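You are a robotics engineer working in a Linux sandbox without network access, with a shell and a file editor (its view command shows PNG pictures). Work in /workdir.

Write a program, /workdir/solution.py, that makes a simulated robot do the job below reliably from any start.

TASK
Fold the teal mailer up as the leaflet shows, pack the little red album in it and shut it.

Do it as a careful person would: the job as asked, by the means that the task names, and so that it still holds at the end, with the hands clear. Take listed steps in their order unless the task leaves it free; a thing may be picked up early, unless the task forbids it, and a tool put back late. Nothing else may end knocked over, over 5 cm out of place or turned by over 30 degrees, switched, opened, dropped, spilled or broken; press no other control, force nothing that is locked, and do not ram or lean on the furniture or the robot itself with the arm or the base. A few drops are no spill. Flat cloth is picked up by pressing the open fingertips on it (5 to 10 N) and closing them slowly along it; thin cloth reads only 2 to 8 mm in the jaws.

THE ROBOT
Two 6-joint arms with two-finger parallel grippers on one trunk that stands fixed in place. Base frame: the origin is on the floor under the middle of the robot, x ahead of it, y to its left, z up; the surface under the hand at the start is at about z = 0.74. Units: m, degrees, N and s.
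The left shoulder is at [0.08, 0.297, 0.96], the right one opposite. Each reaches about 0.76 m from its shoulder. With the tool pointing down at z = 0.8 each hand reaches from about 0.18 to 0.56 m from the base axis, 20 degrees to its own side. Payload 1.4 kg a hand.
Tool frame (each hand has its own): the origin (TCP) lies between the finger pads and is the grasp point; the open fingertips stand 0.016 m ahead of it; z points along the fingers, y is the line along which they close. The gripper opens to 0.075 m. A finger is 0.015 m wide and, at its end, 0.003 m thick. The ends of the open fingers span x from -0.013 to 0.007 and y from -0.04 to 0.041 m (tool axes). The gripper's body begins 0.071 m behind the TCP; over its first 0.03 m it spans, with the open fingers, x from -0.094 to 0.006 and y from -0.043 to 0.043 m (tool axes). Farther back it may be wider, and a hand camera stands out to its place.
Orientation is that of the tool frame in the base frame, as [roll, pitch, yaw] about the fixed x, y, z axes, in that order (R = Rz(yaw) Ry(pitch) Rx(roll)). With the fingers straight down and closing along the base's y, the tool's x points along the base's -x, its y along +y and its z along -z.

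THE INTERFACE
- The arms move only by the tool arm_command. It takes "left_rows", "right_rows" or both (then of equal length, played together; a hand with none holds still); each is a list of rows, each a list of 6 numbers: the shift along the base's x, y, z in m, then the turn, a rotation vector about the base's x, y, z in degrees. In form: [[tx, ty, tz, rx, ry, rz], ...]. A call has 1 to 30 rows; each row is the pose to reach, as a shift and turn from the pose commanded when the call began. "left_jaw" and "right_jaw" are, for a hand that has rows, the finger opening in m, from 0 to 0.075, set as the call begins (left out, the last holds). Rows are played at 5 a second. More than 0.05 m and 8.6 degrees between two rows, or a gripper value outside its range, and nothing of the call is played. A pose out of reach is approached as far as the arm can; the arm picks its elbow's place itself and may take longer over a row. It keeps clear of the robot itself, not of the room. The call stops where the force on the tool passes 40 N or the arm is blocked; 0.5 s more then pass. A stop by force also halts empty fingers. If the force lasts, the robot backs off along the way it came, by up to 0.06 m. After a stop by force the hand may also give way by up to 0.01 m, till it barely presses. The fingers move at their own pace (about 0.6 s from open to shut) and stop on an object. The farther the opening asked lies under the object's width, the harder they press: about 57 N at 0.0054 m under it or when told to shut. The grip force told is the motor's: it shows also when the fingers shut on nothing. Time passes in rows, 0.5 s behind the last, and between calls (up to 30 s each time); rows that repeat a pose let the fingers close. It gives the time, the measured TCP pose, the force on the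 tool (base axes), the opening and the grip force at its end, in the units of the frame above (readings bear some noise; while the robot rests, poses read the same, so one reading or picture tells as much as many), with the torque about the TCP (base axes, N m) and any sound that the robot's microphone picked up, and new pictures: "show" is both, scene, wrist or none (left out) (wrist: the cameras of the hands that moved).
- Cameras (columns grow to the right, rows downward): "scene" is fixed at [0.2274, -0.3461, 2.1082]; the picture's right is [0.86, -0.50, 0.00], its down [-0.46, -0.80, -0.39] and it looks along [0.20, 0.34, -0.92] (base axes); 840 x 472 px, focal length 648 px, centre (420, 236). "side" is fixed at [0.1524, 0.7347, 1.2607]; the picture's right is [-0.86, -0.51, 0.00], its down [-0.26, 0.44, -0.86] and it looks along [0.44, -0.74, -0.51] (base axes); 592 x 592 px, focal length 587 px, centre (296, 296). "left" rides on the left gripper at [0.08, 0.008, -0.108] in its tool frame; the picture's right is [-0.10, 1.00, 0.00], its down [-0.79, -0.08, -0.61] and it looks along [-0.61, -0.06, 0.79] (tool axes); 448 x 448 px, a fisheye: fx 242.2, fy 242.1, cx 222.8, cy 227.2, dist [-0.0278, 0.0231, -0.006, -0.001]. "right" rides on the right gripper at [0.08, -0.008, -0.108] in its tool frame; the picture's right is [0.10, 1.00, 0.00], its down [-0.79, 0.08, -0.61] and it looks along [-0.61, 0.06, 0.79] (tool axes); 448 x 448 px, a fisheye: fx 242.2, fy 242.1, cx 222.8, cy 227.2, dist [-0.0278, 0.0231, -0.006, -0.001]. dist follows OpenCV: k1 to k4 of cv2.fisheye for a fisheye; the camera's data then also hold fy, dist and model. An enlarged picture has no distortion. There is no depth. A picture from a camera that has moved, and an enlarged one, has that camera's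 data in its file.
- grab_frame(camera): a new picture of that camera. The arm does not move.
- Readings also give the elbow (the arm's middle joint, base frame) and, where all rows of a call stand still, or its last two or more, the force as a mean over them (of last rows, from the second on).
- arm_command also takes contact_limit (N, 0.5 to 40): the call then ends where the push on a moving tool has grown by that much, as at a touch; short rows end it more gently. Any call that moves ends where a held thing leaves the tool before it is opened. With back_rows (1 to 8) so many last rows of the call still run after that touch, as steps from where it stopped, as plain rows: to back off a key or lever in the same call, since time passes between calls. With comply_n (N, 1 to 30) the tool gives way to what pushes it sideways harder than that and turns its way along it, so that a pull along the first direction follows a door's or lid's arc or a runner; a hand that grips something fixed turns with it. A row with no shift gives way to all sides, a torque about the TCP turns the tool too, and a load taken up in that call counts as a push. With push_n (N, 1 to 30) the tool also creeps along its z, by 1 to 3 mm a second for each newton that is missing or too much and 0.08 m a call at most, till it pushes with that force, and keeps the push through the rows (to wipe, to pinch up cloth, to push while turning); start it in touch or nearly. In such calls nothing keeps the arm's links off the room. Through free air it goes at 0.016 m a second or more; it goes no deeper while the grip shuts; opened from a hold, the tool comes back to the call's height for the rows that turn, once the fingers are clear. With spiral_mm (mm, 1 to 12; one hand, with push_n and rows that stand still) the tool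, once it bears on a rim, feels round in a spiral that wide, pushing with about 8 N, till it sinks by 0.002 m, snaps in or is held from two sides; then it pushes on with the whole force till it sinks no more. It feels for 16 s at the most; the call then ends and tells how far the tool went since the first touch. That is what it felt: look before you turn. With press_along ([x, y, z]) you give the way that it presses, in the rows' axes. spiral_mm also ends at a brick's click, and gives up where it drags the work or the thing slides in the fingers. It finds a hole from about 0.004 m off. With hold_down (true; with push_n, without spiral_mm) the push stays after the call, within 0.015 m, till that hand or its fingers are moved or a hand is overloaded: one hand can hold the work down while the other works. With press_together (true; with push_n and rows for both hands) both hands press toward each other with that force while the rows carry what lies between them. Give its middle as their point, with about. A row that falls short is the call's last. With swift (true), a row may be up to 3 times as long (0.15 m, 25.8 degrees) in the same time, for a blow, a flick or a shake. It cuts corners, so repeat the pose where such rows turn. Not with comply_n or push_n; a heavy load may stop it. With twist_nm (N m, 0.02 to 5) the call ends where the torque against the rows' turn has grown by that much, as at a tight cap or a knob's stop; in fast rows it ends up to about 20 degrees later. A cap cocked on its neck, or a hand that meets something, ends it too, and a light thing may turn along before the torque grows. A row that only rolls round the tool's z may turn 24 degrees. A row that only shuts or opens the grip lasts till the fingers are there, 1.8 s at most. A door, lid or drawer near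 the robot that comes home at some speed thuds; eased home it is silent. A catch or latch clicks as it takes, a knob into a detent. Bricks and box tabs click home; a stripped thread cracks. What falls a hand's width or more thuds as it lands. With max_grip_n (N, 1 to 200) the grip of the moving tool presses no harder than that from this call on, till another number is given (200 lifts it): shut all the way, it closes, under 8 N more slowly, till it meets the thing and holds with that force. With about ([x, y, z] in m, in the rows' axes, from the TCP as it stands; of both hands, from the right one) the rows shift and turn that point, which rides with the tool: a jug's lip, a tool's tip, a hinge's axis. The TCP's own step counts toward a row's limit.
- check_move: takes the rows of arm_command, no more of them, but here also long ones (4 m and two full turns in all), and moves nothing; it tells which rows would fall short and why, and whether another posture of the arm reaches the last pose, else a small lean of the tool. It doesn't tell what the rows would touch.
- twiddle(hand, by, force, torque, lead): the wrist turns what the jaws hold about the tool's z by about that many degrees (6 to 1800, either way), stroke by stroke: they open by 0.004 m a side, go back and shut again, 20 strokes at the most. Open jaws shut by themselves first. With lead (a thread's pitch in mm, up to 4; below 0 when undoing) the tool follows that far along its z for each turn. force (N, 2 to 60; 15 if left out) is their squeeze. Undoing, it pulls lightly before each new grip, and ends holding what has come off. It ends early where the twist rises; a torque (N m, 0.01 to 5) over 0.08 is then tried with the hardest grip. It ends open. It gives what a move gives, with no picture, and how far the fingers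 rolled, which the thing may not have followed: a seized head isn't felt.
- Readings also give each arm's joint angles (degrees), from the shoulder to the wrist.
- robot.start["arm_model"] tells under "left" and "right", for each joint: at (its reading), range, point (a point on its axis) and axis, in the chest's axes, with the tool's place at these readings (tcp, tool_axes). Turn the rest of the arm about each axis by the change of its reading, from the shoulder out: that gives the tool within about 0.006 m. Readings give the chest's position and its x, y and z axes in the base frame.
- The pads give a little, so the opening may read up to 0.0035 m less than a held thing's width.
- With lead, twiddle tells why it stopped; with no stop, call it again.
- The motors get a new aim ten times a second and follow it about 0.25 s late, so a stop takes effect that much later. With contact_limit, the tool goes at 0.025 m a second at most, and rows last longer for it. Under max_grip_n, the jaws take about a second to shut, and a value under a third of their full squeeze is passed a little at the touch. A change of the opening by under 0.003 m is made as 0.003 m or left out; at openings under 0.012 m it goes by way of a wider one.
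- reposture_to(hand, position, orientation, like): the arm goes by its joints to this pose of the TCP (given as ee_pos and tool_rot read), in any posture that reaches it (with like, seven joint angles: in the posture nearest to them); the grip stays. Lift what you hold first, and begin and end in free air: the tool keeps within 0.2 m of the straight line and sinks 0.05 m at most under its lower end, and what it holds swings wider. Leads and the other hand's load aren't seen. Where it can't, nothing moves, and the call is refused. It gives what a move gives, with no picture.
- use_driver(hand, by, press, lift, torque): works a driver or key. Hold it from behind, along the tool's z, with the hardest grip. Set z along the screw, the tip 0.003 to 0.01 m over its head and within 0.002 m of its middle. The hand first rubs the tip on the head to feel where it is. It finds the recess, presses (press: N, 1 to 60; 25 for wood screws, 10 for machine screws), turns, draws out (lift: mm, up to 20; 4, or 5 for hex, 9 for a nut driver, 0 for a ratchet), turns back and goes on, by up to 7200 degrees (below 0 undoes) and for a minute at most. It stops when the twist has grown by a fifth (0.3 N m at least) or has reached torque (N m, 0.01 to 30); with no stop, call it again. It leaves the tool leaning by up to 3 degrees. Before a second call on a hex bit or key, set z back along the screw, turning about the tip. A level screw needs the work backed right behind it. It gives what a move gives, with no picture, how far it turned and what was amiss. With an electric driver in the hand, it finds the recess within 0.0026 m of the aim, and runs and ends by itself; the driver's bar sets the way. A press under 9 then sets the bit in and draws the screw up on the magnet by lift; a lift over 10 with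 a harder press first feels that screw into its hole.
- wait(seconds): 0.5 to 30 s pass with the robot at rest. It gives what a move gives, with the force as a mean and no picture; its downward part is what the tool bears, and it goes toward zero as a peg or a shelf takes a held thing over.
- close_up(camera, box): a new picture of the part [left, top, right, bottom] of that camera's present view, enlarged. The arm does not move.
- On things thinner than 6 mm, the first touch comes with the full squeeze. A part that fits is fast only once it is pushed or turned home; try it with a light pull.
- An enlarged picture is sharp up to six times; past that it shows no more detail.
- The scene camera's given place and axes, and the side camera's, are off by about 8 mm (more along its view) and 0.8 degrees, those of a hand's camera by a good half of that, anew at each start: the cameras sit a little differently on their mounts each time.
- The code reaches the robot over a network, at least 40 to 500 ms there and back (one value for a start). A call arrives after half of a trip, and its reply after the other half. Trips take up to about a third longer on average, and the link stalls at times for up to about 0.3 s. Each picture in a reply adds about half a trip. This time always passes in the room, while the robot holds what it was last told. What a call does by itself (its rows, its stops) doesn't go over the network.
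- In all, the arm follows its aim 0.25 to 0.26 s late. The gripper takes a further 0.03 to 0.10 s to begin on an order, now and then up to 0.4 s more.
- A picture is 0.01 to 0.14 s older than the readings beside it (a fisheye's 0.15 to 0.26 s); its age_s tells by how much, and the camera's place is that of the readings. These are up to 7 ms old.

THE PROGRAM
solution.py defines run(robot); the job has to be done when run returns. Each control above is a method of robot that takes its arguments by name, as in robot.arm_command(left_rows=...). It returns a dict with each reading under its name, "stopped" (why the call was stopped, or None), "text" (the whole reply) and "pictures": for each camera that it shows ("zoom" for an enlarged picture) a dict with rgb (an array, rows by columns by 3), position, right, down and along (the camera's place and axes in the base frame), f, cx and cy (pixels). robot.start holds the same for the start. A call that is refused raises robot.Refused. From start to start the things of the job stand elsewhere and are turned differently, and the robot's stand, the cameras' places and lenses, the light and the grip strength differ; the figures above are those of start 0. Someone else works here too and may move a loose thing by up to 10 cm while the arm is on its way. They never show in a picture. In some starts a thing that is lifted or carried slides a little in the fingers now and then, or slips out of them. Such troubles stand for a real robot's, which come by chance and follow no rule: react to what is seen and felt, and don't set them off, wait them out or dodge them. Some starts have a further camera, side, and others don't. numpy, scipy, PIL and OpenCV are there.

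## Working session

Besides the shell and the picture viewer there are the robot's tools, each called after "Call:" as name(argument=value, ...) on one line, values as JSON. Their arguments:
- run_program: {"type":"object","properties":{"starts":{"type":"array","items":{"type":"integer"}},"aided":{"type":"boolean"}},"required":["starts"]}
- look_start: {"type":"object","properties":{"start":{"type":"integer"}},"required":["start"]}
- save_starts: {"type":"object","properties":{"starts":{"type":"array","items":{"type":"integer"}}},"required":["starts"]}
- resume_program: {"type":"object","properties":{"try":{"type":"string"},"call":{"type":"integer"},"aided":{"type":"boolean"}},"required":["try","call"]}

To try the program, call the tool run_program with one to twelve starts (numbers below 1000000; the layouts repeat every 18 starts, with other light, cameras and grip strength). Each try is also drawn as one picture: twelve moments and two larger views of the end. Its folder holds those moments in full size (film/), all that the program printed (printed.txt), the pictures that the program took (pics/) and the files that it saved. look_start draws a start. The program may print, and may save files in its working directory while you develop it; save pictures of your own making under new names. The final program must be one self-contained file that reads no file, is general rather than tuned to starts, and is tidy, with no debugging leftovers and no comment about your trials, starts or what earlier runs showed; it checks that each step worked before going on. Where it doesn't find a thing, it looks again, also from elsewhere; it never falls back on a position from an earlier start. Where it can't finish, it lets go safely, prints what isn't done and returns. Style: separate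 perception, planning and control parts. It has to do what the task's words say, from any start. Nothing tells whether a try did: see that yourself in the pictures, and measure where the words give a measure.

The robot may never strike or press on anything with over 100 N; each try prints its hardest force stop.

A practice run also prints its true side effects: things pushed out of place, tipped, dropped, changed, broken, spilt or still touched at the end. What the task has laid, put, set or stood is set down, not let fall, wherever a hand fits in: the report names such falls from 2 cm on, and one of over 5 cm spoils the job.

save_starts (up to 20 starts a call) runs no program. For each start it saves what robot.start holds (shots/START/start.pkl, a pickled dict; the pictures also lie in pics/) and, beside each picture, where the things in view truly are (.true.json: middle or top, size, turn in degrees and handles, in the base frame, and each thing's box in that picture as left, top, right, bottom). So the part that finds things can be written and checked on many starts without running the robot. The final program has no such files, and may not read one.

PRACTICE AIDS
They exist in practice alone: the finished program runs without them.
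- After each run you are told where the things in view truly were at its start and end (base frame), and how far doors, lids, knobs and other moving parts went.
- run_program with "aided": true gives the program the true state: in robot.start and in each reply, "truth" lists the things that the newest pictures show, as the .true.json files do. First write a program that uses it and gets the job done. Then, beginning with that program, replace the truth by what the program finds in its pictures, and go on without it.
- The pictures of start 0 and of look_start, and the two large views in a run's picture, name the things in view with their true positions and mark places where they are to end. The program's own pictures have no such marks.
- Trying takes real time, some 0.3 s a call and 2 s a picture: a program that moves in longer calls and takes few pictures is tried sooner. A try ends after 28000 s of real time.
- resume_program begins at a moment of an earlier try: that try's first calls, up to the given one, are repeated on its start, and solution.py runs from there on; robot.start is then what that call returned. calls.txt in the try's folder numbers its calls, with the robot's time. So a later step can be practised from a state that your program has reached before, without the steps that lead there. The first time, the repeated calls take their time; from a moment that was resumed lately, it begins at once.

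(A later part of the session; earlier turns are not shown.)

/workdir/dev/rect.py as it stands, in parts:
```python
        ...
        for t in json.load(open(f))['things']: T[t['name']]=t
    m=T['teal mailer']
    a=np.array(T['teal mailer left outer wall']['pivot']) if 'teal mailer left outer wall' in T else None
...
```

View /tmp/rect.png

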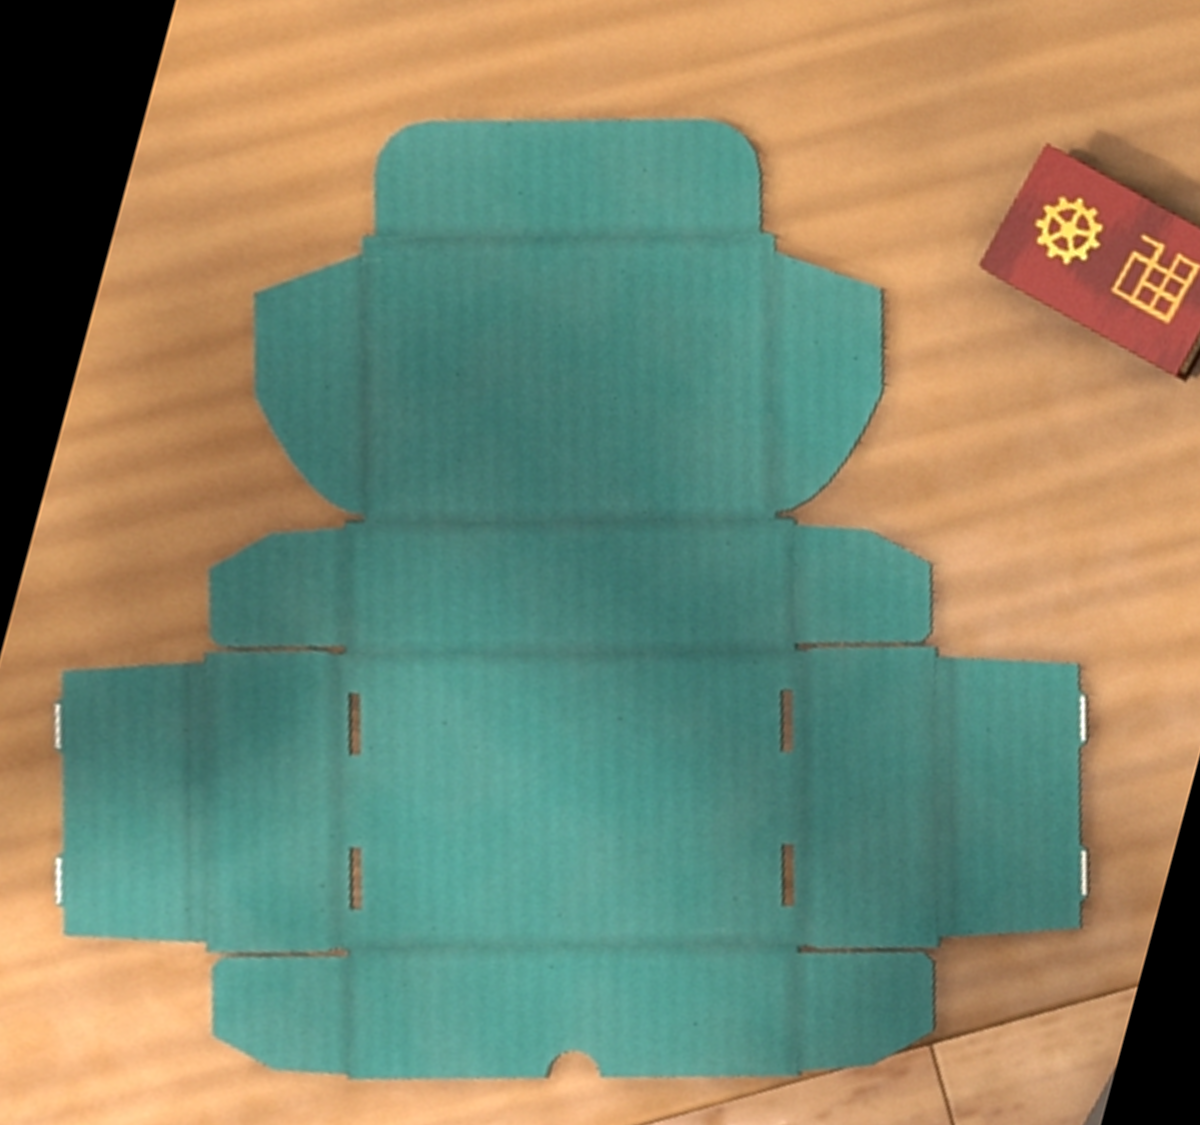

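```bash
cd /workdir/dev; cat > kin.py <<'EOF'
import numpy as np
from scipy.spatial.transform import Rotation as Rot
def rpy(a): return Rot.from_euler('xyz',a,degrees=True).as_matrix()
def rv(v): return Rot.from_rotvec(v,degrees=True).as_matrix()
def logR(R): return Rot.from_matrix(R).as_rotvec(degrees=True)
def unit(v): v=np.asarray(v,float); return v/np.linalg.norm(v)
class Model:
    def __init__(s,m,chest=(0,0,0.96)):
        idx=[0,1,3,4,5,6]
        s.at=np.array(m['at'])[idx]; s.rng=np.array(m['range'])[idx]
        s.pt=np.array(m['point'])[idx]+chest; s.ax=np.array([unit(m['axis'][i]) for i in idx])
        s.tcp=np.array(m['tcp'])+chest
        U,_,V=np.linalg.svd(np.array(m['tool_axes']).T); s.R=U@V
    def fk(s,q,all=False):
        R=np.eye(3);t=np.zeros(3);pts=[];axs=[]
        for i in range(6):
            pts.append(R@s.pt[i]+t);axs.append(R@s.ax[i])
            Ri=rv(s.ax[i]*(q[i]-s.at[i]))
            t=t+R@(s.pt[i]-Ri@s.pt[i]);R=R@Ri
        if all: return R@s.tcp+t,R@s.R,np.array(pts),np.array(axs)
        return R@s.tcp+t,R@s.R
EOF
python3 -c "
from kin import *
import pickle
np.set_printoptions(precision=4,suppress=True)
for st in (0,1,6,11):
  d=pickle.load(open(f'../shots/{st}/start.pkl','rb'))
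  for h in ('left','right'):
    m=Model(d['arm_model'][h],d['chest position'])
    p,R,pts,axs=m.fk([0,0,90,90,90,0],True)
    if st==0: print(h,p,'\n',R,'\n',pts,'\n',axs)
    else: print(h,p,pts[0],pts[3])
"

```

```text
left [0.2809 0.2999 1.0437] 
 [[-1.      0.0001  0.    ]
 [ 0.0001  1.      0.    ]
 [-0.      0.     -1.    ]] 
 [[0.0599 0.3    0.9191]
 [0.0799 0.2999 0.96  ]
 [0.0799 0.2999 1.224 ]
 [0.325  0.2999 1.284 ]
 [0.3644 0.2999 1.2099]
 [0.3249 0.3    1.1747]] 
 [[ 0.  0. -1.]
 [ 0.  1.  0.]
 [ 0.  1.  0.]
 [ 0.  1.  0.]
 [ 1. -0. -0.]
 [ 0. -0.  1.]]
right [ 0.2809 -0.3     1.0438] 
 [[-1. -0. -0.]
 [-0.  1. -0.]
 [ 0. -0. -1.]] 
 [[ 0.0599 -0.3     0.9191]
 [ 0.0799 -0.3     0.96  ]
 [ 0.0799 -0.2999  1.224 ]
 [ 0.3249 -0.2999  1.2841]
 [ 0.3644 -0.3     1.21  ]
 [ 0.3249 -0.3     1.1748]] 
 [[ 0.      0.      1.    ]
 [-0.      1.      0.    ]
 [-0.      1.     -0.    ]
 [-0.      1.     -0.    ]
 [-1.     -0.0001  0.    ]
 [-0.      0.     -1.    ]]
left [0.281  0.3    1.0439] [0.06   0.3    0.9193] [0.325  0.3    1.2842]
right [ 0.281 -0.3    1.044] [ 0.06   -0.3     0.9193] [ 0.325  -0.2999  1.2843]
left [0.2811 0.3    1.0438] [0.0601 0.3    0.9192] [0.325  0.3    1.2841]
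right [ 0.2812 -0.3     1.0438] [ 0.0601 -0.3     0.9192] [ 0.3251 -0.2999  1.2841]
left [0.281  0.3    1.0438] [0.06   0.3    0.9192] [0.3251 0.3    1.2841]
right [ 0.281  -0.3     1.0437] [ 0.06   -0.3     0.9192] [ 0.3251 -0.3     1.2841]
```

```bash
cd /workdir/dev; cat >> kin.py <<'EOF'

BASE={'left':np.array([0.06,0.3,0.96]),'right':np.array([0.06,-0.3,0.96])}
LIM=np.array([[-140,140],[-88,118],[2,175],[-88,88],[-88,88],[-118,118.]])
def Rz(a): return rv([0,0,a])
def ik(hand,p,R):
    """azimuth, shoulder, elbow, wrist pitch, wrist yaw, roll; None if too far"""
    W=p-R@np.array([0.044,0,0.1662])-BASE[hand]
    psi=np.arctan2(W[1],W[0]); c,s=np.cos(psi),np.sin(psi)
    A=np.array([[c,s,0],[-s,c,0],[0,0,1]]); Rr=A@R; z=Rr[:,2]
    beta=np.arcsin(np.clip(z[1],-1,1)); phi=np.arctan2(z[0],z[2])%(2*np.pi)
    r=np.hypot(W[0],W[1])-0.02-0.0741*np.sin(phi); h=W[2]-0.0741*np.cos(phi)
    D=np.hypot(r,h); L1,L2=0.264,0.2522
    ce=(D*D-L1*L1-L2*L2)/(2*L1*L2)
    if ce>1: return None
    e=np.arccos(max(ce,-1)); q2=np.arctan2(r,h)-np.arctan2(L2*np.sin(e),L1+L2*np.cos(e))
    q4=e+np.radians(13.76); q5=phi-q2-q4
    x0=np.array([np.cos(phi),0,-np.sin(phi)]); y0=np.cross(z,x0)
    roll=np.arctan2(Rr[:,0]@y0,Rr[:,0]@x0)
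    return np.degrees([psi,q2,q4,q5,beta,roll])
def margin(hand,p,R):
    q=ik(hand,p,R)
    if q is None: return -99.
    m=np.minimum(q-LIM[:,0],LIM[:,1]-q); m[2]=min(q[2]-30,LIM[2,1]-q[2])
    return m.min()
def fk(hand,q):
    """returns tcp, R, joint points, joint axes"""
    psi,q2,q4,q5,b,ro=np.radians(q)
    c,s=np.cos(psi),np.sin(psi); A=np.array([[c,-s,0],[s,c,0],[0,0,1]])
    d=lambda a:np.array([np.sin(a),0,np.cos(a)])
    S=np.array([0.02,0,0]);E=S+0.264*d(q2);P=E+0.2522*d(q2+q4-np.radians(13.76));phi=q2+q4+q5
    W=P+0.0741*d(phi); Y=np.array([0,1.,0]); z=d(phi)*np.cos(b)+Y*np.sin(b)
    x0=np.array([np.cos(phi),0,-np.sin(phi)]); y0=np.cross(z,x0)
    x=x0*np.cos(ro)+y0*np.sin(ro); R=np.array([x,np.cross(z,x),z]).T
    p=W+R@np.array([0.044,0,0.1662])
    pts=np.array([[0,0,0],S,E,P,W,W])@A.T+BASE[hand]
    axs=np.array([[0,0,1],Y,Y,Y,-x0,z])@A.T
    return A@p+BASE[hand],A@R,pts,axs
def frame(z,xhint):
    z=unit(z); x=unit(np.asarray(xhint,float)-z*(z@np.asarray(xhint,float))); return np.array([x,np.cross(z,x),z]).T
EOF
cat > lib.py <<'EOF'
import numpy as np, pickle
from kin import *
np.set_printoptions(precision=4,suppress=True,linewidth=200)
HANDS=('left','right')
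class Bot:
    def __init__(s,robot,cmd=None):
        s.robot=robot; s.r=robot.start; s.truth={}; s.log=[]; s.n=0
        s.cmd=cmd or {h:s.pose(h) for h in HANDS}
        s.take(s.r)
    def take(s,r):
        if 'left_ee_pos' in r: s.r=r
        for t in r.get('truth',[]) or []:
            if isinstance(t,dict): s.truth[t['name'].replace('teal mailer ','')]=dict(t,n=s.n)
        return r
    def call(s,name,**k):
        s.n+=1
        r=s.take(getattr(s.robot,name)(**k))
        s.log.append(dict(n=s.n,name=name,cmd=dict(s.cmd),r={a:b for a,b in r.items() if a!='pictures'}))
        pickle.dump(s.log,open('log.pkl','wb'))
        return r
    def pose(s,h): return np.array(s.r[h+'_ee_pos']),rpy(s.r[h+'_tool_rot'])
    def force(s,h): return np.array(s.r[h+'_contact_force'])
    def err(s,h):
        p,R=s.pose(h); return (p-s.cmd[h][0])*1000, logR(R@s.cmd[h][1].T)
    def say(s,tag,h):
        e,a=s.err(h); print(f"[{s.n}] {tag} {h} p={s.pose(h)[0]} err={e.round(1)} ang={a.round(1)} F={s.force(h)} w={s.r[h+'_grip_width']} stop={s.r['stopped']}")
    def go(s,left=None,right=None,step=0.02,turn=7,hold=0,jaw={},**k):
        paths={h:(w if isinstance(w,list) else [w]) for h,w in (('left',left),('right',right)) if w is not None}
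        n=max(len(w) for w in paths.values()); rows={h:[] for h in paths}; cur={h:s.cmd[h] for h in paths}
        for i in range(n):
            tg={h:w[min(i,len(w)-1)] for h,w in paths.items()}
            m=max(1,int(np.ceil(max(max(np.linalg.norm(tg[h][0]-cur[h][0])/step,np.linalg.norm(logR(tg[h][1]@cur[h][1].T))/turn) for h in paths)-1e-6)))
            for h in paths:
                v=logR(tg[h][1]@cur[h][1].T)
                rows[h]+=[(cur[h][0]+(tg[h][0]-cur[h][0])*j/m,rv(v*j/m)@cur[h][1]) for j in range(1,m+1)]
            cur=tg
        for h in paths: rows[h]+=[rows[h][-1]]*hold
        N=len(next(iter(rows.values()))); show=k.pop('show',None)
        for a in range(0,N,30):
            kw=dict(k)
            for h in paths:
                p0,R0=s.cmd[h]; kw[h+'_rows']=[[float(x) for x in np.r_[p-p0,logR(R@R0.T)]] for p,R in rows[h][a:a+30]]
                if h in jaw: kw[h+'_jaw']=jaw[h]
                s.cmd[h]=rows[h][a:a+30][-1]
            if show and a+30>=N: kw['show']=show
            r=s.call('arm_command',**kw)
            extra=[l for l in r['text'].split('\n') if not any(l.startswith(x) for x in ('time','left_','right_','chest','left joints allow','right joints allow'))]
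            if extra: print('   !',s.n,extra)
            if r['stopped']:
                for h in paths: s.cmd[h]=s.pose(h)
                break
        return r
    def settle(s,h,p,R,n=2,tol=0.0015,**k):
        for i in range(n):
            q,Q=s.pose(h)
            if np.linalg.norm(q-p)<tol: break
            s.go(**{h:(s.cmd[h][0]+p-q,R@Q.T@s.cmd[h][1])},**k)
    def zoom(s,cam,P,half):
        c=s.robot.start['pictures'][cam] if cam in s.robot.start.get('pictures',{}) else s.cams[cam]
        d=np.asarray(P)-c['position']; z=d@c['along']; u=c['cx']+c['f']*(d@c['right'])/z; v=c['cy']+c['f']*(d@c['down'])/z
        w=c['f']*half/z; H,W=c['rgb'].shape[:2]
        return s.call('close_up',camera=cam,box=[int(max(0,u-w)),int(max(0,v-w)),int(min(W,u+w)),int(min(H,v+w))])
    def angles(s):
        print('   angles',{k:v['now'] for k,v in s.truth.items() if 'now' in v and v['n']==s.n}, s.truth['teal mailer']['centre'],s.truth['teal mailer']['yaw'],s.truth['teal mailer']['tilt'])
EOF
python3 -c "
from kin import *
import pickle
d=pickle.load(open('../shots/3/start.pkl','rb'))
for h in ('left','right'):
    q=ik(h,np.array(d[h+'_ee_pos']),rpy(d[h+'_tool_rot'])); print(q.round(1),d[h+'_joint angles'],fk(h,q)[0],d[h+'_ee_pos'])
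"
cd ..; cat > solution.py <<'EOF'
import sys; sys.path.insert(0,'/workdir/dev')
from lib import *
def run(robot):
    b=Bot(robot); print(type(robot.start['truth']))
    D=frame([0,0,-1],[-1,0,0]); h='left'
    P=np.array([0.40,0.42,0.85])
    b.go(left=(P,D),hold=2); b.say('a',h)
    b.call('wait',seconds=2); b.say('waited',h)
    for ax in range(3):
        for d in (2,4,6,10,20,18,16,14,10,0,-20,0):
            b.go(left=(P+np.eye(3)[ax]*d/1000,D),hold=2); b.say(f'ax{ax} {d}',h)
    # hand pictures
    for jaw in (0.0,0.075):
      for yaw in (-120,-30,60):
        R=Rz(yaw)@D
        if margin(h,P,R)<0: print('skip',yaw); continue
        b.go(left=(P,R),jaw={h:jaw},hold=2,show='wrist'); b.say(f'yaw{yaw}',h)
        b.zoom('side',P+[0,0,0.04],0.09); b.zoom('side',P+[0,0,-0.005],0.04)
    b.go(left=(P,D),jaw={h:0.0},hold=2)
    for z in (0.78,0.77,0.765,0.76,0.755,0.75,0.745,0.74,0.735,0.73,0.72,0.71,0.73,0.75,0.76,0.77):
        b.go(left=(np.array([0.40,0.42,z]),D),hold=2,step=0.01); b.say(f'z{z}',h)
        if z in (0.745,): b.zoom('side',[0.4,0.42,0.75],0.04)
EOF
```

```text
[-10.8  18.8  89.1  72.   -0.3 -10.5] [10.9, 18.8, 0.0, 89.1, 72.0, 89.7, 10.6] [0.3665 0.2323 0.9512] [0.3665, 0.2323, 0.9512]
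[47.2 22.5 84.1 73.4  0.1 46.2] [47.2, 22.4, 0.0, 84.2, 73.4, 89.9, 46.1] [ 0.2692 -0.0271  0.9513] [0.2692, -0.0271, 0.9513]
```

Call:
run_program(starts=[0], aided=true)

```text
start 0: the program ran to its end; ended at 84 s after 68 calls; force stops 0; side effects: none; picture: runs/003_start0/film.png
truly, at the start (base frame, m): teal mailer middle [0.379, 0.133, 0.741], turned -105.0 degrees; little red album middle [0.526, -0.137, 0.751], turned -45.0 degrees; teal mailer inside top [0.383, 0.132, 0.743], turned -105.0 degrees; teal mailer left front ear middle [0.328, 0.267, 0.741], turned to -0.0 degrees (shut 90.0, open 0.0); teal mailer left outer wall middle [0.41, 0.249, 0.741], turned to -0.0 degrees (shut 90.0, open 0.0); teal mailer left wall top middle [0.418, 0.278, 0.741], turned to 0.0 degrees (shut 90.0, open 0.0); teal mailer left inner wall middle [0.426, 0.306, 0.741], turned to 0.0 degrees (shut 90.0, open 0.0); teal mailer front wall middle [0.297, 0.156, 0.741], turned to 0.0 degrees (shut 90.0, open 0.0); teal mailer left back ear middle [0.491, 0.223, 0.741], turned to 0.0 degrees (shut 90.0, open 0.0); teal mailer back wall middle [0.462, 0.111, 0.741], turned to -0.0 degrees (shut 90.0, open 0.0); teal mailer left lid wing middle [0.571, 0.186, 0.741], turned to 0.0 degrees (shut 90.0, open 0.0); teal mailer right front ear middle [0.267, 0.044, 0.741], turned to -0.0 degrees (shut 90.0, open 0.0); teal mailer right outer wall middle [0.347, 0.018, 0.741], turned to -0.0 degrees (shut 90.0, open 0.0); teal mailer lid middle [0.542, 0.089, 0.741], turned to -0.0 degrees (shut 90.0, open 0.0); teal mailer right back ear middle [0.43, 0.0, 0.741], turned to 0.0 degrees (shut 90.0, open 0.0); teal mailer right wall top middle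 [0.339, -0.011, 0.741], turned to 0.0 degrees (shut 90.0, open 0.0)
truly, at the end (base frame, m): teal mailer middle [0.379, 0.133, 0.741], turned -105.0 degrees; little red album middle [0.526, -0.137, 0.751], turned -45.0 degrees; teal mailer inside top [0.383, 0.132, 0.743], turned -105.0 degrees; teal mailer left inner wall middle [0.426, 0.306, 0.741], turned to 0.0 degrees (shut 90.0, open 0.0); teal mailer left wall top middle [0.418, 0.278, 0.741], turned to 0.0 degrees (shut 90.0, open 0.0); teal mailer left front ear middle [0.328, 0.267, 0.741], turned to -0.0 degrees (shut 90.0, open 0.0); teal mailer left outer wall middle [0.41, 0.249, 0.741], turned to -0.0 degrees (shut 90.0, open 0.0); teal mailer left back ear middle [0.491, 0.223, 0.741], turned to 0.0 degrees (shut 90.0, open 0.0); teal mailer front wall middle [0.297, 0.156, 0.741], turned to 0.0 degrees (shut 90.0, open 0.0); teal mailer left lid wing middle [0.571, 0.186, 0.741], turned to 0.0 degrees (shut 90.0, open 0.0); teal mailer back wall middle [0.462, 0.111, 0.741], turned to -0.0 degrees (shut 90.0, open 0.0); teal mailer lid middle [0.542, 0.089, 0.741], turned to -0.0 degrees (shut 90.0, open 0.0); teal mailer right front ear middle [0.267, 0.044, 0.741], turned to -0.0 degrees (shut 90.0, open 0.0); teal mailer right outer wall middle [0.347, 0.018, 0.741], turned to -0.0 degrees (shut 90.0, open 0.0); teal mailer tuck flap middle [0.62, 0.068, 0.741], turned to -0.0 degrees (shut 90.0, open 0.0); teal mailer right back ear middle [0.43, 0.0, 0.741], turned to 0.0 degrees (shut 90.0, open 0.0)
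truly, parts that move: teal mailer left front ear turns from 90 (shut) to 0 (open) degrees: -0 at the start, -0 to -0 on the way, -0 at the end; teal mailer left outer wall turns from 90 (shut) to 0 (open) degrees: -0 at the start, -0 to -0 on the way, -0 at the end; teal mailer left wall top turns from 90 (shut) to 0 (open) degrees: 0 at the start, 0 to 0 on the way, 0 at the end; teal mailer left inner wall turns from 90 (shut) to 0 (open) degrees: 0 at the start, 0 to 0 on the way, 0 at the end; teal mailer front wall turns from 90 (shut) to 0 (open) degrees: 0 at the start, 0 to 0 on the way, 0 at the end; teal mailer left back ear turns from 90 (shut) to 0 (open) degrees: 0 at the start, 0 to 0 on the way, 0 at the end; teal mailer back wall turns from 90 (shut) to 0 (open) degrees: -0 at the start, -0 to -0 on the way, -0 at the end; teal mailer left lid wing turns from 90 (shut) to 0 (open) degrees: 0 at the start, 0 to 0 on the way, 0 at the end
 0.6 -0.2  0.7] w=0.0749 stop=None
[38] ax2 0 left p=[0.3969 0.4193 0.8432] err=[-3.1 -0.7 -6.8] ang=[0.1 0.8 0.3] F=[-0.6  0.4 -0.1] w=0.0749 stop=None
skip -120
[39] yaw-30 left p=[0.3986 0.4219 0.8433] err=[-1.4  1.9 -6.7] ang=[-0.1  1.4  1.1] F=[ 1.9  1.4 -0.9] w=0.0 stop=None
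[42] yaw60 left p=[0.4005 0.4202 0.8479] err=[ 0.5  0.2 -2.1] ang=[ 0.   0.7 -0.9] F=[ 2.2  0.8 -1.2] w=0.0 stop=None
skip -120
[45] yaw-30 left p=[0.3971 0.4217 0.8434] err=[-2.9  1.7 -6.6] ang=[-0.1  1.6  0.7] F=[ 2.4  1.  -0.4] w=0.0746 stop=None
[48] yaw60 left p=[0.3999 0.4194 0.8477] err=[-0.1 -0.6 -2.3] ang=[ 0.   0.7 -0.9] F=[ 1.6  0.3 -0.2] w=0.0746 stop=None
[52] z0.78 left p=[0.4043 0.423  0.7883] err=[4.3 3.  8.3] ang=[ 0.6 -1.1  0.4] F=[0.5 0.4 1.2] w=0.0 stop=None
[53] z0.77 left p=[0.4039 0.4231 0.7786] err=[3.9 3.1 8.6] ang=[ 0.5 -1.1  0.4] F=[0.9 0.2 1.3] w=0.0 stop=None
[54] z0.765 left p=[0.404  0.4233 0.7744] err=[4.  3.3 9.4] ang=[ 0.6 -1.2  0.4] F=[ 0.4 -0.3  0.3] w=0.0 stop=None
[55] z0.76 left p=[0.404  0.4232 0.7691] err=[4.  3.2 9.1] ang=[ 0.6 -1.1  0.4] F=[0.7 0.4 1.8] w=0.0 stop=None
[56] z0.755 left p=[0.4044 0.4232 0.7637] err=[4.4 3.2 8.7] ang=[ 0.5 -1.1  0.3] F=[-1.  -0.2  0.9] w=0.0 stop=None
[57] z0.75 left p=[0.4041 0.4234 0.7584] err=[4.1 3.4 8.4] ang=[ 0.5 -1.   0.4] F=[-0.4 -0.1  1.1] w=0.0 stop=None
[58] z0.745 left p=[0.4049 0.4235 0.7552] err=[ 4.9  3.5 10.2] ang=[ 0.5 -1.1  0.3] F=[0.6 0.7 3.5] w=0.0 stop=None
[60] z0.74 left p=[0.4048 0.4237 0.7549] err=[ 4.8  3.7 14.9] ang=[ 0.6 -1.1  0.3] F=[-0.5  0.1  6.8] w=0.0 stop=None
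[61] z0.735 left p=[0.4049 0.4235 0.7544] err=[ 4.9  3.5 19.4] ang=[ 0.6 -1.1  0.3] F=[0.5 1.2 7.7] w=0.0 stop=None
[62] z0.73 left p=[0.4048 0.4237 0.754 ] err=[ 4.8  3.7 24. ] ang=[ 0.6 -1.1  0.3] F=[-2.2 -0.5 11. ] w=0.0 stop=None
[63] z0.72 left p=[0.4048 0.4238 0.7531] err=[ 4.8  3.8 33.1] ang=[ 0.5 -0.8  0.3] F=[-3.1 -1.1 16.5] w=0.0 stop=None
[64] z0.71 left p=[0.4047 0.4238 0.7527] err=[ 4.7  3.8 42.7] ang=[ 0.4 -0.4  0.3] F=[-3.6 -1.4 21.8] w=0.0 stop=None
[65] z0.73 left p=[0.405  0.4237 0.754 ] err=[ 5.   3.7 24. ] ang=[ 0.5 -0.4  0.3] F=[ 0.   0.2 14.1] w=0.0 stop=None
[66] z0.75 left p=[0.4049 0.4235 0.7554] err=[4.9 3.5 5.4] ang=[ 0.5 -0.6  0.3] F=[2.7 0.5 4.9] w=0.0 stop=None
[67] z0.76 left p=[0.4044 0.4231 0.7561] err=[ 4.4  3.1 -3.9] ang=[ 0.5 -0.5  0.3] F=[3.3 1.1 0.2] w=0.0 stop=None
[68] z0.77 left p=[0.3998 0.4213 0.7613] err=[-0.2  1.3 -8.7] ang=[0.1 0.5 0.2] F=[ 2.7  1.  -1.1] w=0.0 stop=None
```

```bash
cd /workdir/runs/003_start0; head -42 printed.txt | cut -c1-120; python3 -c "
import cv2,numpy as np
r=lambda n:cv2.resize(cv2.imread(f'pics/{n:03d}_zoom.png'),(480,480),interpolation=cv2.INTER_AREA)
cv2.imwrite('/tmp/a.png',np.vstack([np.hstack([r(40),r(43),r(46),r(49)]),np.hstack([r(41),r(44),r(47),r(50)])]))
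"
```

```text
<class 'list'>
[1] a left p=[0.3947 0.4193 0.8535] err=[-5.3 -0.7  3.5] ang=[0.4 0.5 0.4] F=[-2.2 -0.9  0. ] w=0.0749 stop=None
[2] waited left p=[0.395  0.4194 0.8535] err=[-5.  -0.6  3.5] ang=[0.4 0.4 0.4] F=[-1.8 -0.9  0. ] w=0.0749 stop=None
[3] ax0 2 left p=[0.3989 0.4206 0.8549] err=[-3.1  0.6  4.9] ang=[ 0.5 -0.1  0.3] F=[-1.8 -1.4 -0.5] w=0.0749 stop=None
[4] ax0 4 left p=[0.401  0.4209 0.8547] err=[-3.   0.9  4.7] ang=[ 0.6 -0.2  0.3] F=[-4.  -1.5  0.1] w=0.0749 stop=None
[5] ax0 6 left p=[0.4039 0.4212 0.8545] err=[-2.1  1.2  4.5] ang=[ 0.6 -0.4  0.2] F=[-2.9  0.4  0.3] w=0.0749 stop=None
[6] ax0 10 left p=[0.4079 0.4218 0.8549] err=[-2.1  1.8  4.9] ang=[ 0.7 -0.6  0.2] F=[-3.5 -0.2  0.2] w=0.0749 stop=None
[7] ax0 20 left p=[0.4178 0.423  0.854 ] err=[-2.2  3.   4. ] ang=[ 0.7 -0.7 -0.1] F=[-2.3 -0.2 -0.1] w=0.0749 stop=None
[8] ax0 18 left p=[0.4178 0.4233 0.854 ] err=[-0.2  3.3  4. ] ang=[ 0.7 -0.7  0. ] F=[-1.8 -0.2 -0.7] w=0.0749 stop=None
[9] ax0 16 left p=[0.4179 0.4234 0.8541] err=[1.9 3.4 4.1] ang=[ 0.7 -0.8  0. ] F=[ 0.1 -0.1 -0.2] w=0.0749 stop=None
[10] ax0 14 left p=[0.4161 0.4228 0.8531] err=[2.1 2.8 3.1] ang=[ 0.6 -0.5  0. ] F=[0.9 1.2 0.6] w=0.0749 stop=None
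[11] ax0 10 left p=[0.4094 0.4213 0.8481] err=[-0.6  1.3 -1.9] ang=[ 0.3  0.6 -0. ] F=[1.3 1.9 0.3] w=0.0749 stop=None
[12] ax0 0 left p=[0.3983 0.4191 0.8429] err=[-1.7 -0.9 -7.1] ang=[-0.   1.5  0.2] F=[ 2.5  1.1 -1.2] w=0.0749 stop=None
[13] ax0 -20 left p=[0.3801 0.4196 0.8445] err=[ 0.1 -0.4 -5.5] ang=[0.1 1.3 0.2] F=[2.4 0.9 0.1] w=0.0749 stop=None
[14] ax0 0 left p=[0.4004 0.4236 0.8536] err=[0.4 3.6 3.6] ang=[ 0.7 -0.9 -0.1] F=[-2.3 -0.6  0.4] w=0.0749 stop=None
[15] ax1 2 left p=[0.3997 0.424  0.8532] err=[-0.3  2.   3.2] ang=[ 0.7 -0.7  0. ] F=[-2.4 -0.1 -0.1] w=0.0749 stop=None
[16] ax1 4 left p=[0.3993 0.4245 0.8535] err=[-0.7  0.5  3.5] ang=[ 0.7 -0.6  0.1] F=[-3.1 -1.8 -0.3] w=0.0749 stop=None
[17] ax1 6 left p=[0.3995 0.4256 0.8531] err=[-0.5 -0.4  3.1] ang=[ 0.7 -0.6  0.2] F=[-2.9 -0.4 -0.3] w=0.0749 stop=None
[18] ax1 10 left p=[0.4003 0.4285 0.854 ] err=[ 0.3 -1.5  4. ] ang=[ 0.7 -0.7  0.1] F=[-2.4 -1.3 -0.5] w=0.0749 stop=Non
[19] ax1 20 left p=[0.3991 0.4394 0.8527] err=[-0.9 -0.6  2.7] ang=[ 0.7 -0.6  0.3] F=[-3.  -0.9  0.2] w=0.0749 stop=Non
[20] ax1 18 left p=[0.3993 0.4389 0.8528] err=[-0.7  0.9  2.8] ang=[ 0.7 -0.6  0.2] F=[-2.  -1.   0.3] w=0.0749 stop=Non
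[21] ax1 16 left p=[0.3999 0.4383 0.8527] err=[-0.1  2.3  2.7] ang=[ 0.7 -0.7  0.1] F=[-1.5 -0.9  0.2] w=0.0749 stop=Non
[22] ax1 14 left p=[0.4004 0.4367 0.8528] err=[0.4 2.7 2.8] ang=[ 0.7 -0.7 -0.1] F=[-1.6 -0.2  0.5] w=0.0749 stop=None
[23] ax1 10 left p=[0.4017 0.4337 0.8529] err=[1.7 3.7 2.9] ang=[ 0.7 -0.7 -0.2] F=[0.1 0.8 0.2] w=0.0749 stop=None
[24] ax1 0 left p=[0.4031 0.4225 0.8515] err=[3.1 2.5 1.5] ang=[ 0.5 -0.4 -0.4] F=[0.7 0.7 0.8] w=0.0749 stop=None
[25] ax1 -20 left p=[0.3981 0.401  0.8442] err=[-1.9  1.  -5.8] ang=[ 0.   1.2 -0.5] F=[2.6 1.  0.3] w=0.0749 stop=None
[26] ax1 0 left p=[0.3936 0.4176 0.8442] err=[-6.4 -2.4 -5.8] ang=[-0.   1.2  0.4] F=[-1.7 -0.5  0.2] w=0.0749 stop=None
[27] ax2 2 left p=[0.3945 0.4181 0.8455] err=[-5.5 -1.9 -6.5] ang=[-0.   1.   0.3] F=[-1.  -0.5 -1.4] w=0.0749 stop=None
[28] ax2 4 left p=[0.3946 0.4187 0.8461] err=[-5.4 -1.3 -7.9] ang=[-0.   1.   0.3] F=[-0.8 -0.1 -0.9] w=0.0749 stop=None
[29] ax2 6 left p=[0.3943 0.4177 0.8479] err=[-5.7 -2.3 -8.1] ang=[-0.1  1.2  0.3] F=[-0.1 -1.  -0.9] w=0.0749 stop=None
[30] ax2 10 left p=[0.3948 0.418  0.8508] err=[-5.2 -2.  -9.2] ang=[-0.1  1.4  0.3] F=[-0.1 -1.1 -1.5] w=0.0749 stop=Non
[31] ax2 20 left p=[0.3948 0.418  0.8579] err=[ -5.2  -2.  -12.1] ang=[-0.2  1.8  0.3] F=[ 0.1  0.6 -1.5] w=0.0749 stop=
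[32] ax2 18 left p=[0.3952 0.4181 0.8579] err=[ -4.8  -1.9 -10.1] ang=[-0.2  1.7  0.3] F=[ 0.8  0.  -0.6] w=0.0749 stop=
[33] ax2 16 left p=[0.3954 0.4183 0.858 ] err=[-4.6 -1.7 -8. ] ang=[-0.2  1.7  0.3] F=[-0.1 -0.6 -0.8] w=0.0749 stop=Non
[34] ax2 14 left p=[0.3958 0.4184 0.8579] err=[-4.2 -1.6 -6.1] ang=[-0.2  1.6  0.3] F=[ 1.   0.3 -0.9] w=0.0749 stop=Non
[35] ax2 10 left p=[0.3982 0.4194 0.8574] err=[-1.8 -0.6 -2.6] ang=[-0.   0.9  0.3] F=[ 1.1  0.3 -1. ] w=0.0749 stop=Non
[36] ax2 0 left p=[0.4001 0.4202 0.8523] err=[0.1 0.2 2.3] ang=[0.3 0.2 0.3] F=[1.9 0.  0.4] w=0.0749 stop=None
[37] ax2 -20 left p=[0.4036 0.4214 0.8385] err=[3.6 1.4 8.5] ang=[ 0.6 -1.   0.3] F=[ 0.6 -0.2  0.7] w=0.0749 stop=None
[38] ax2 0 left p=[0.3969 0.4193 0.8432] err=[-3.1 -0.7 -6.8] ang=[0.1 0.8 0.3] F=[-0.6  0.4 -0.1] w=0.0749 stop=None
skip -120
[39] yaw-30 left p=[0.3986 0.4219 0.8433] err=[-1.4  1.9 -6.7] ang=[-0.1  1.4  1.1] F=[ 1.9  1.4 -0.9] w=0.0 stop=None
[42] yaw60 left p=[0.4005 0.4202 0.8479] err=[ 0.5  0.2 -2.1] ang=[ 0.   0.7 -0.9] F=[ 2.2  0.8 -1.2] w=0.0 stop=None[ WARN:0@0.009] global loadsave.cpp:275 findDecoder imread_('pics/040_zoom.png'): can't open/read file: check file path/integrity
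Traceback (most recent call last):
  File "<string>", line 4, in <module>
    cv2.imwrite('/tmp/a.png',np.vstack([np.hstack([r(40),r(43),r(46),r(49)]),np.hstack([r(41),r(44),r(47),r(50)])]))
                                                   ~^^^^
  File "<string>", line 3, in <lambda>
    r=lambda n:cv2.resize(cv2.imread(f'pics/{n:03d}_zoom.png'),(480,480),interpolation=cv2.INTER_AREA)
               ~~~~~~~~~~^^^^^^^^^^^^^^^^^^^^^^^^^^^^^^^^^^^^^^^^^^^^^^^^^^^^^^^^^^^^^^^^^^^^^^^^^^^^^
cv2.error: OpenCV(4.12.0) /io/opencv/modules/imgproc/src/resize.cpp:4208: error: (-215:Assertion failed) !ssize.empty() in function 'resize'
```

View /tmp/a.png

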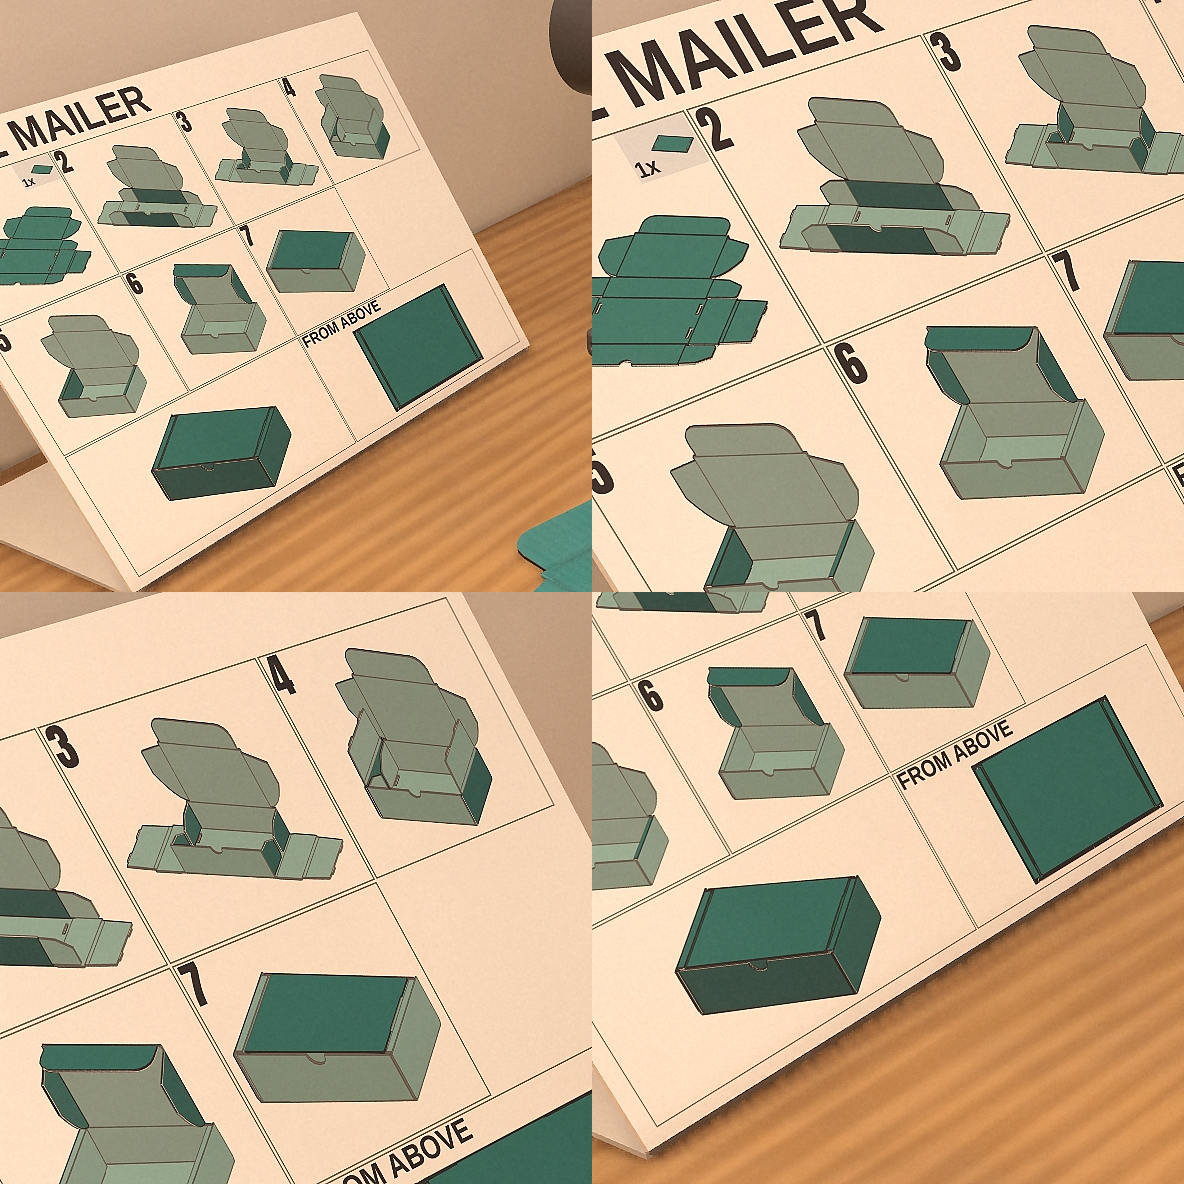

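```bash
cd /workdir/dev; cat > mont.py <<'EOF'
#!/usr/bin/env python3
"""mont.py RUN pattern cols size [slice]"""
import sys,glob,cv2,numpy as np,os
run=sorted(glob.glob(f'/workdir/runs/{sys.argv[1]}*'))[-1] if sys.argv[1]!='last' else sorted(glob.glob('/workdir/runs/*'))[-1]
fs=sorted(glob.glob(f'{run}/{sys.argv[2]}')); cols=int(sys.argv[3]); S=int(sys.argv[4])
if len(sys.argv)>5:
    a=sys.argv[5]
    fs=[fs[int(i)] for i in a.split(',')] if ':' not in a else eval(f'fs[{a}]')
ims=[]
for f in fs:
    im=cv2.imread(f);H,W=im.shape[:2]
    if W>H: im=im[:,(W-H)//2:(W+H)//2]
    im=cv2.resize(im,(S,S),interpolation=cv2.INTER_AREA)
    for c,t in (((0,0,0),3),((255,255,255),1)): cv2.putText(im,os.path.basename(f)[:-4],(3,14),0,0.45,c,t)
    ims.append(im)
while len(ims)%cols: ims.append(np.zeros((S,S,3),np.uint8))
if os.path.exists('/tmp/a.png'): os.remove('/tmp/a.png')
cv2.imwrite('/tmp/a.png',np.vstack([np.hstack(ims[i:i+cols]) for i in range(0,len(ims),cols)])); print(run,len(fs))
EOF
chmod +x mont.py; ./mont.py 003 'pics/*zoom.png' 4 440 0,2,4,6,1,3,5,7
```

```text
/workdir/runs/003_start0 8
```

View /tmp/a.png

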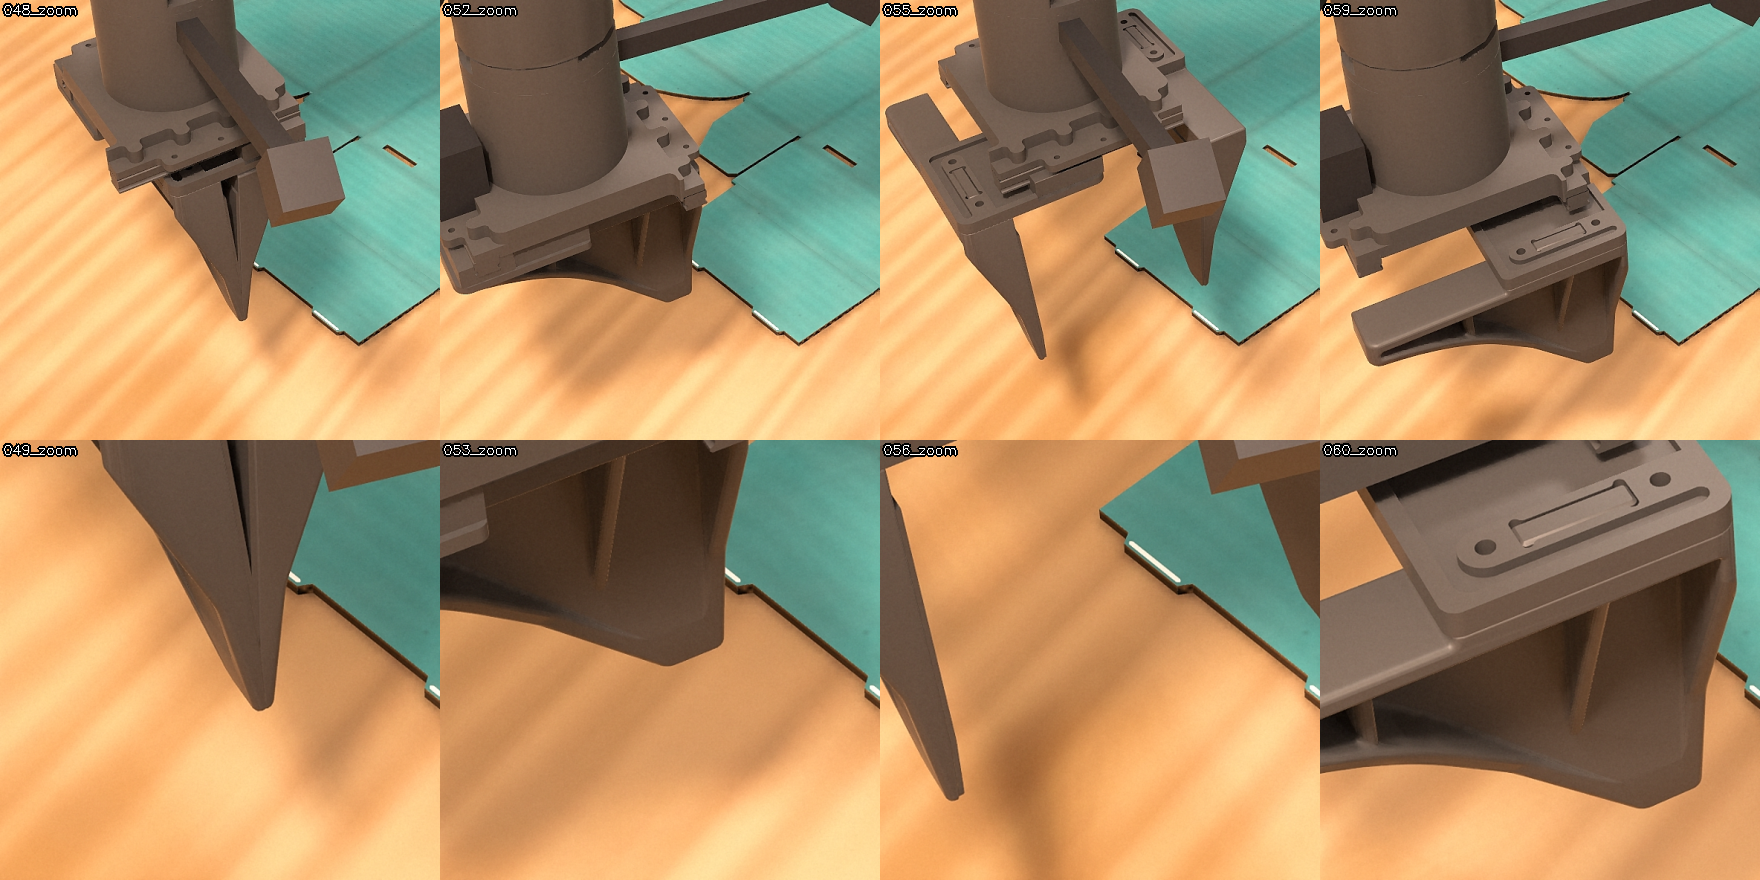

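```bash
cd /workdir/dev; python3 -c "
from lib import *
L=pickle.load(open('../runs/003_start0/log.pkl','rb'))
prev=None
for e in L:
    if e['name']!='arm_command': continue
    r=e['r'];h='left'
    qc=ik(h,*e['cmd'][h]); qm=ik(h,np.array(r[h+'_ee_pos']),rpy(r[h+'_tool_rot']))
    if prev is not None and (e['n'] in(7,12,13,14,19,24,25,26,31,36,37,38,39,42,45,48,52,53,56,57,64,68)): print(e['n'],'dq',(qc-prev).round(1),'lag',(qc-qm).round(2))
    prev=qc
"
```

```text
7 dq [-0.4  2.1 -3.4  1.4  0.  -0.4] lag [-0.28  1.4  -1.25  0.72 -0.47 -0.38]
12 dq [ 0.4 -2.   3.3 -1.3 -0.   0.4] lag [ 0.21 -1.54  0.48 -0.38 -0.44  0.42]
13 dq [ 0.9 -3.9  6.2 -2.3 -0.   0.9] lag [ 0.25 -1.59  0.89 -0.51 -0.49  0.46]
14 dq [-0.9  3.9 -6.2  2.3  0.  -0.9] lag [-0.3   0.97 -0.53  0.63 -0.39 -0.4 ]
19 dq [ 1.3  0.7 -1.1  0.4 -0.   1.3] lag [ 0.19  1.15 -1.12  0.77 -0.46  0.49]
24 dq [-1.3 -0.6  1.1 -0.4  0.  -1.3] lag [-0.02 -0.15  0.67  0.01 -0.35 -0.42]
25 dq [-2.8 -1.1  1.8 -0.7  0.  -2.8] lag [-0.02 -1.21  0.3  -0.25 -0.31 -0.52]
26 dq [ 2.8  1.1 -1.8  0.7 -0.   2.8] lag [ 0.16 -0.15 -1.4   0.41 -0.35  0.56]
31 dq [ 0.  -0.7 -1.3  2.   0.   0. ] lag [ 0.16 -1.36 -1.07  0.65 -0.33  0.47]
36 dq [ 0.   0.8  1.2 -2.   0.   0. ] lag [ 0.09  0.03  0.47 -0.6  -0.35  0.39]
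37 dq [ 0.   1.7  2.1 -3.8  0.   0. ] lag [ 0.05  0.99  0.65 -0.51 -0.28  0.35]
38 dq [ 0.  -1.7 -2.1  3.8  0.   0. ] lag [ 0.07 -0.6  -0.84  0.7  -0.33  0.37]
39 dq [-2.8 -2.4  3.9 -1.5 -0.  27.2] lag [-0.3  -1.8   1.   -0.61 -0.25  0.81]
42 dq [  9.1   0.9  -1.4   0.5   0.  -80.9] lag [ 0.21 -0.9   0.87 -0.57 -0.31 -0.69]
45 dq [-9.1 -0.9  1.4 -0.5 -0.  80.9] lag [-0.3  -1.57  0.63 -0.61 -0.26  0.42]
48 dq [  9.1   0.9  -1.4   0.5   0.  -80.9] lag [ 0.29 -0.74  0.56 -0.42 -0.31 -0.61]
52 dq [  0.    7.1   5.8 -12.9   0.    0. ] lag [-0.16  1.09  0.49 -0.35 -0.25  0.24]
53 dq [ 0.   1.2  0.5 -1.7  0.   0. ] lag [-0.23  1.22  0.35 -0.37 -0.15  0.17]
56 dq [ 0.   0.7  0.2 -0.8  0.   0. ] lag [-0.21  1.22  0.39 -0.41 -0.15  0.09]
57 dq [ 0.   0.7  0.1 -0.8  0.   0. ] lag [-0.25  1.16  0.4  -0.46 -0.18  0.15]
64 dq [ 0.   1.5 -0.  -1.5  0.   0. ] lag [-0.24  5.6   1.63 -6.73 -0.26  0.06]
68 dq [ 0.  -1.3 -0.4  1.7  0.   0. ] lag [-0.11 -1.54  0.34  0.75 -0.24  0.1 ]
```

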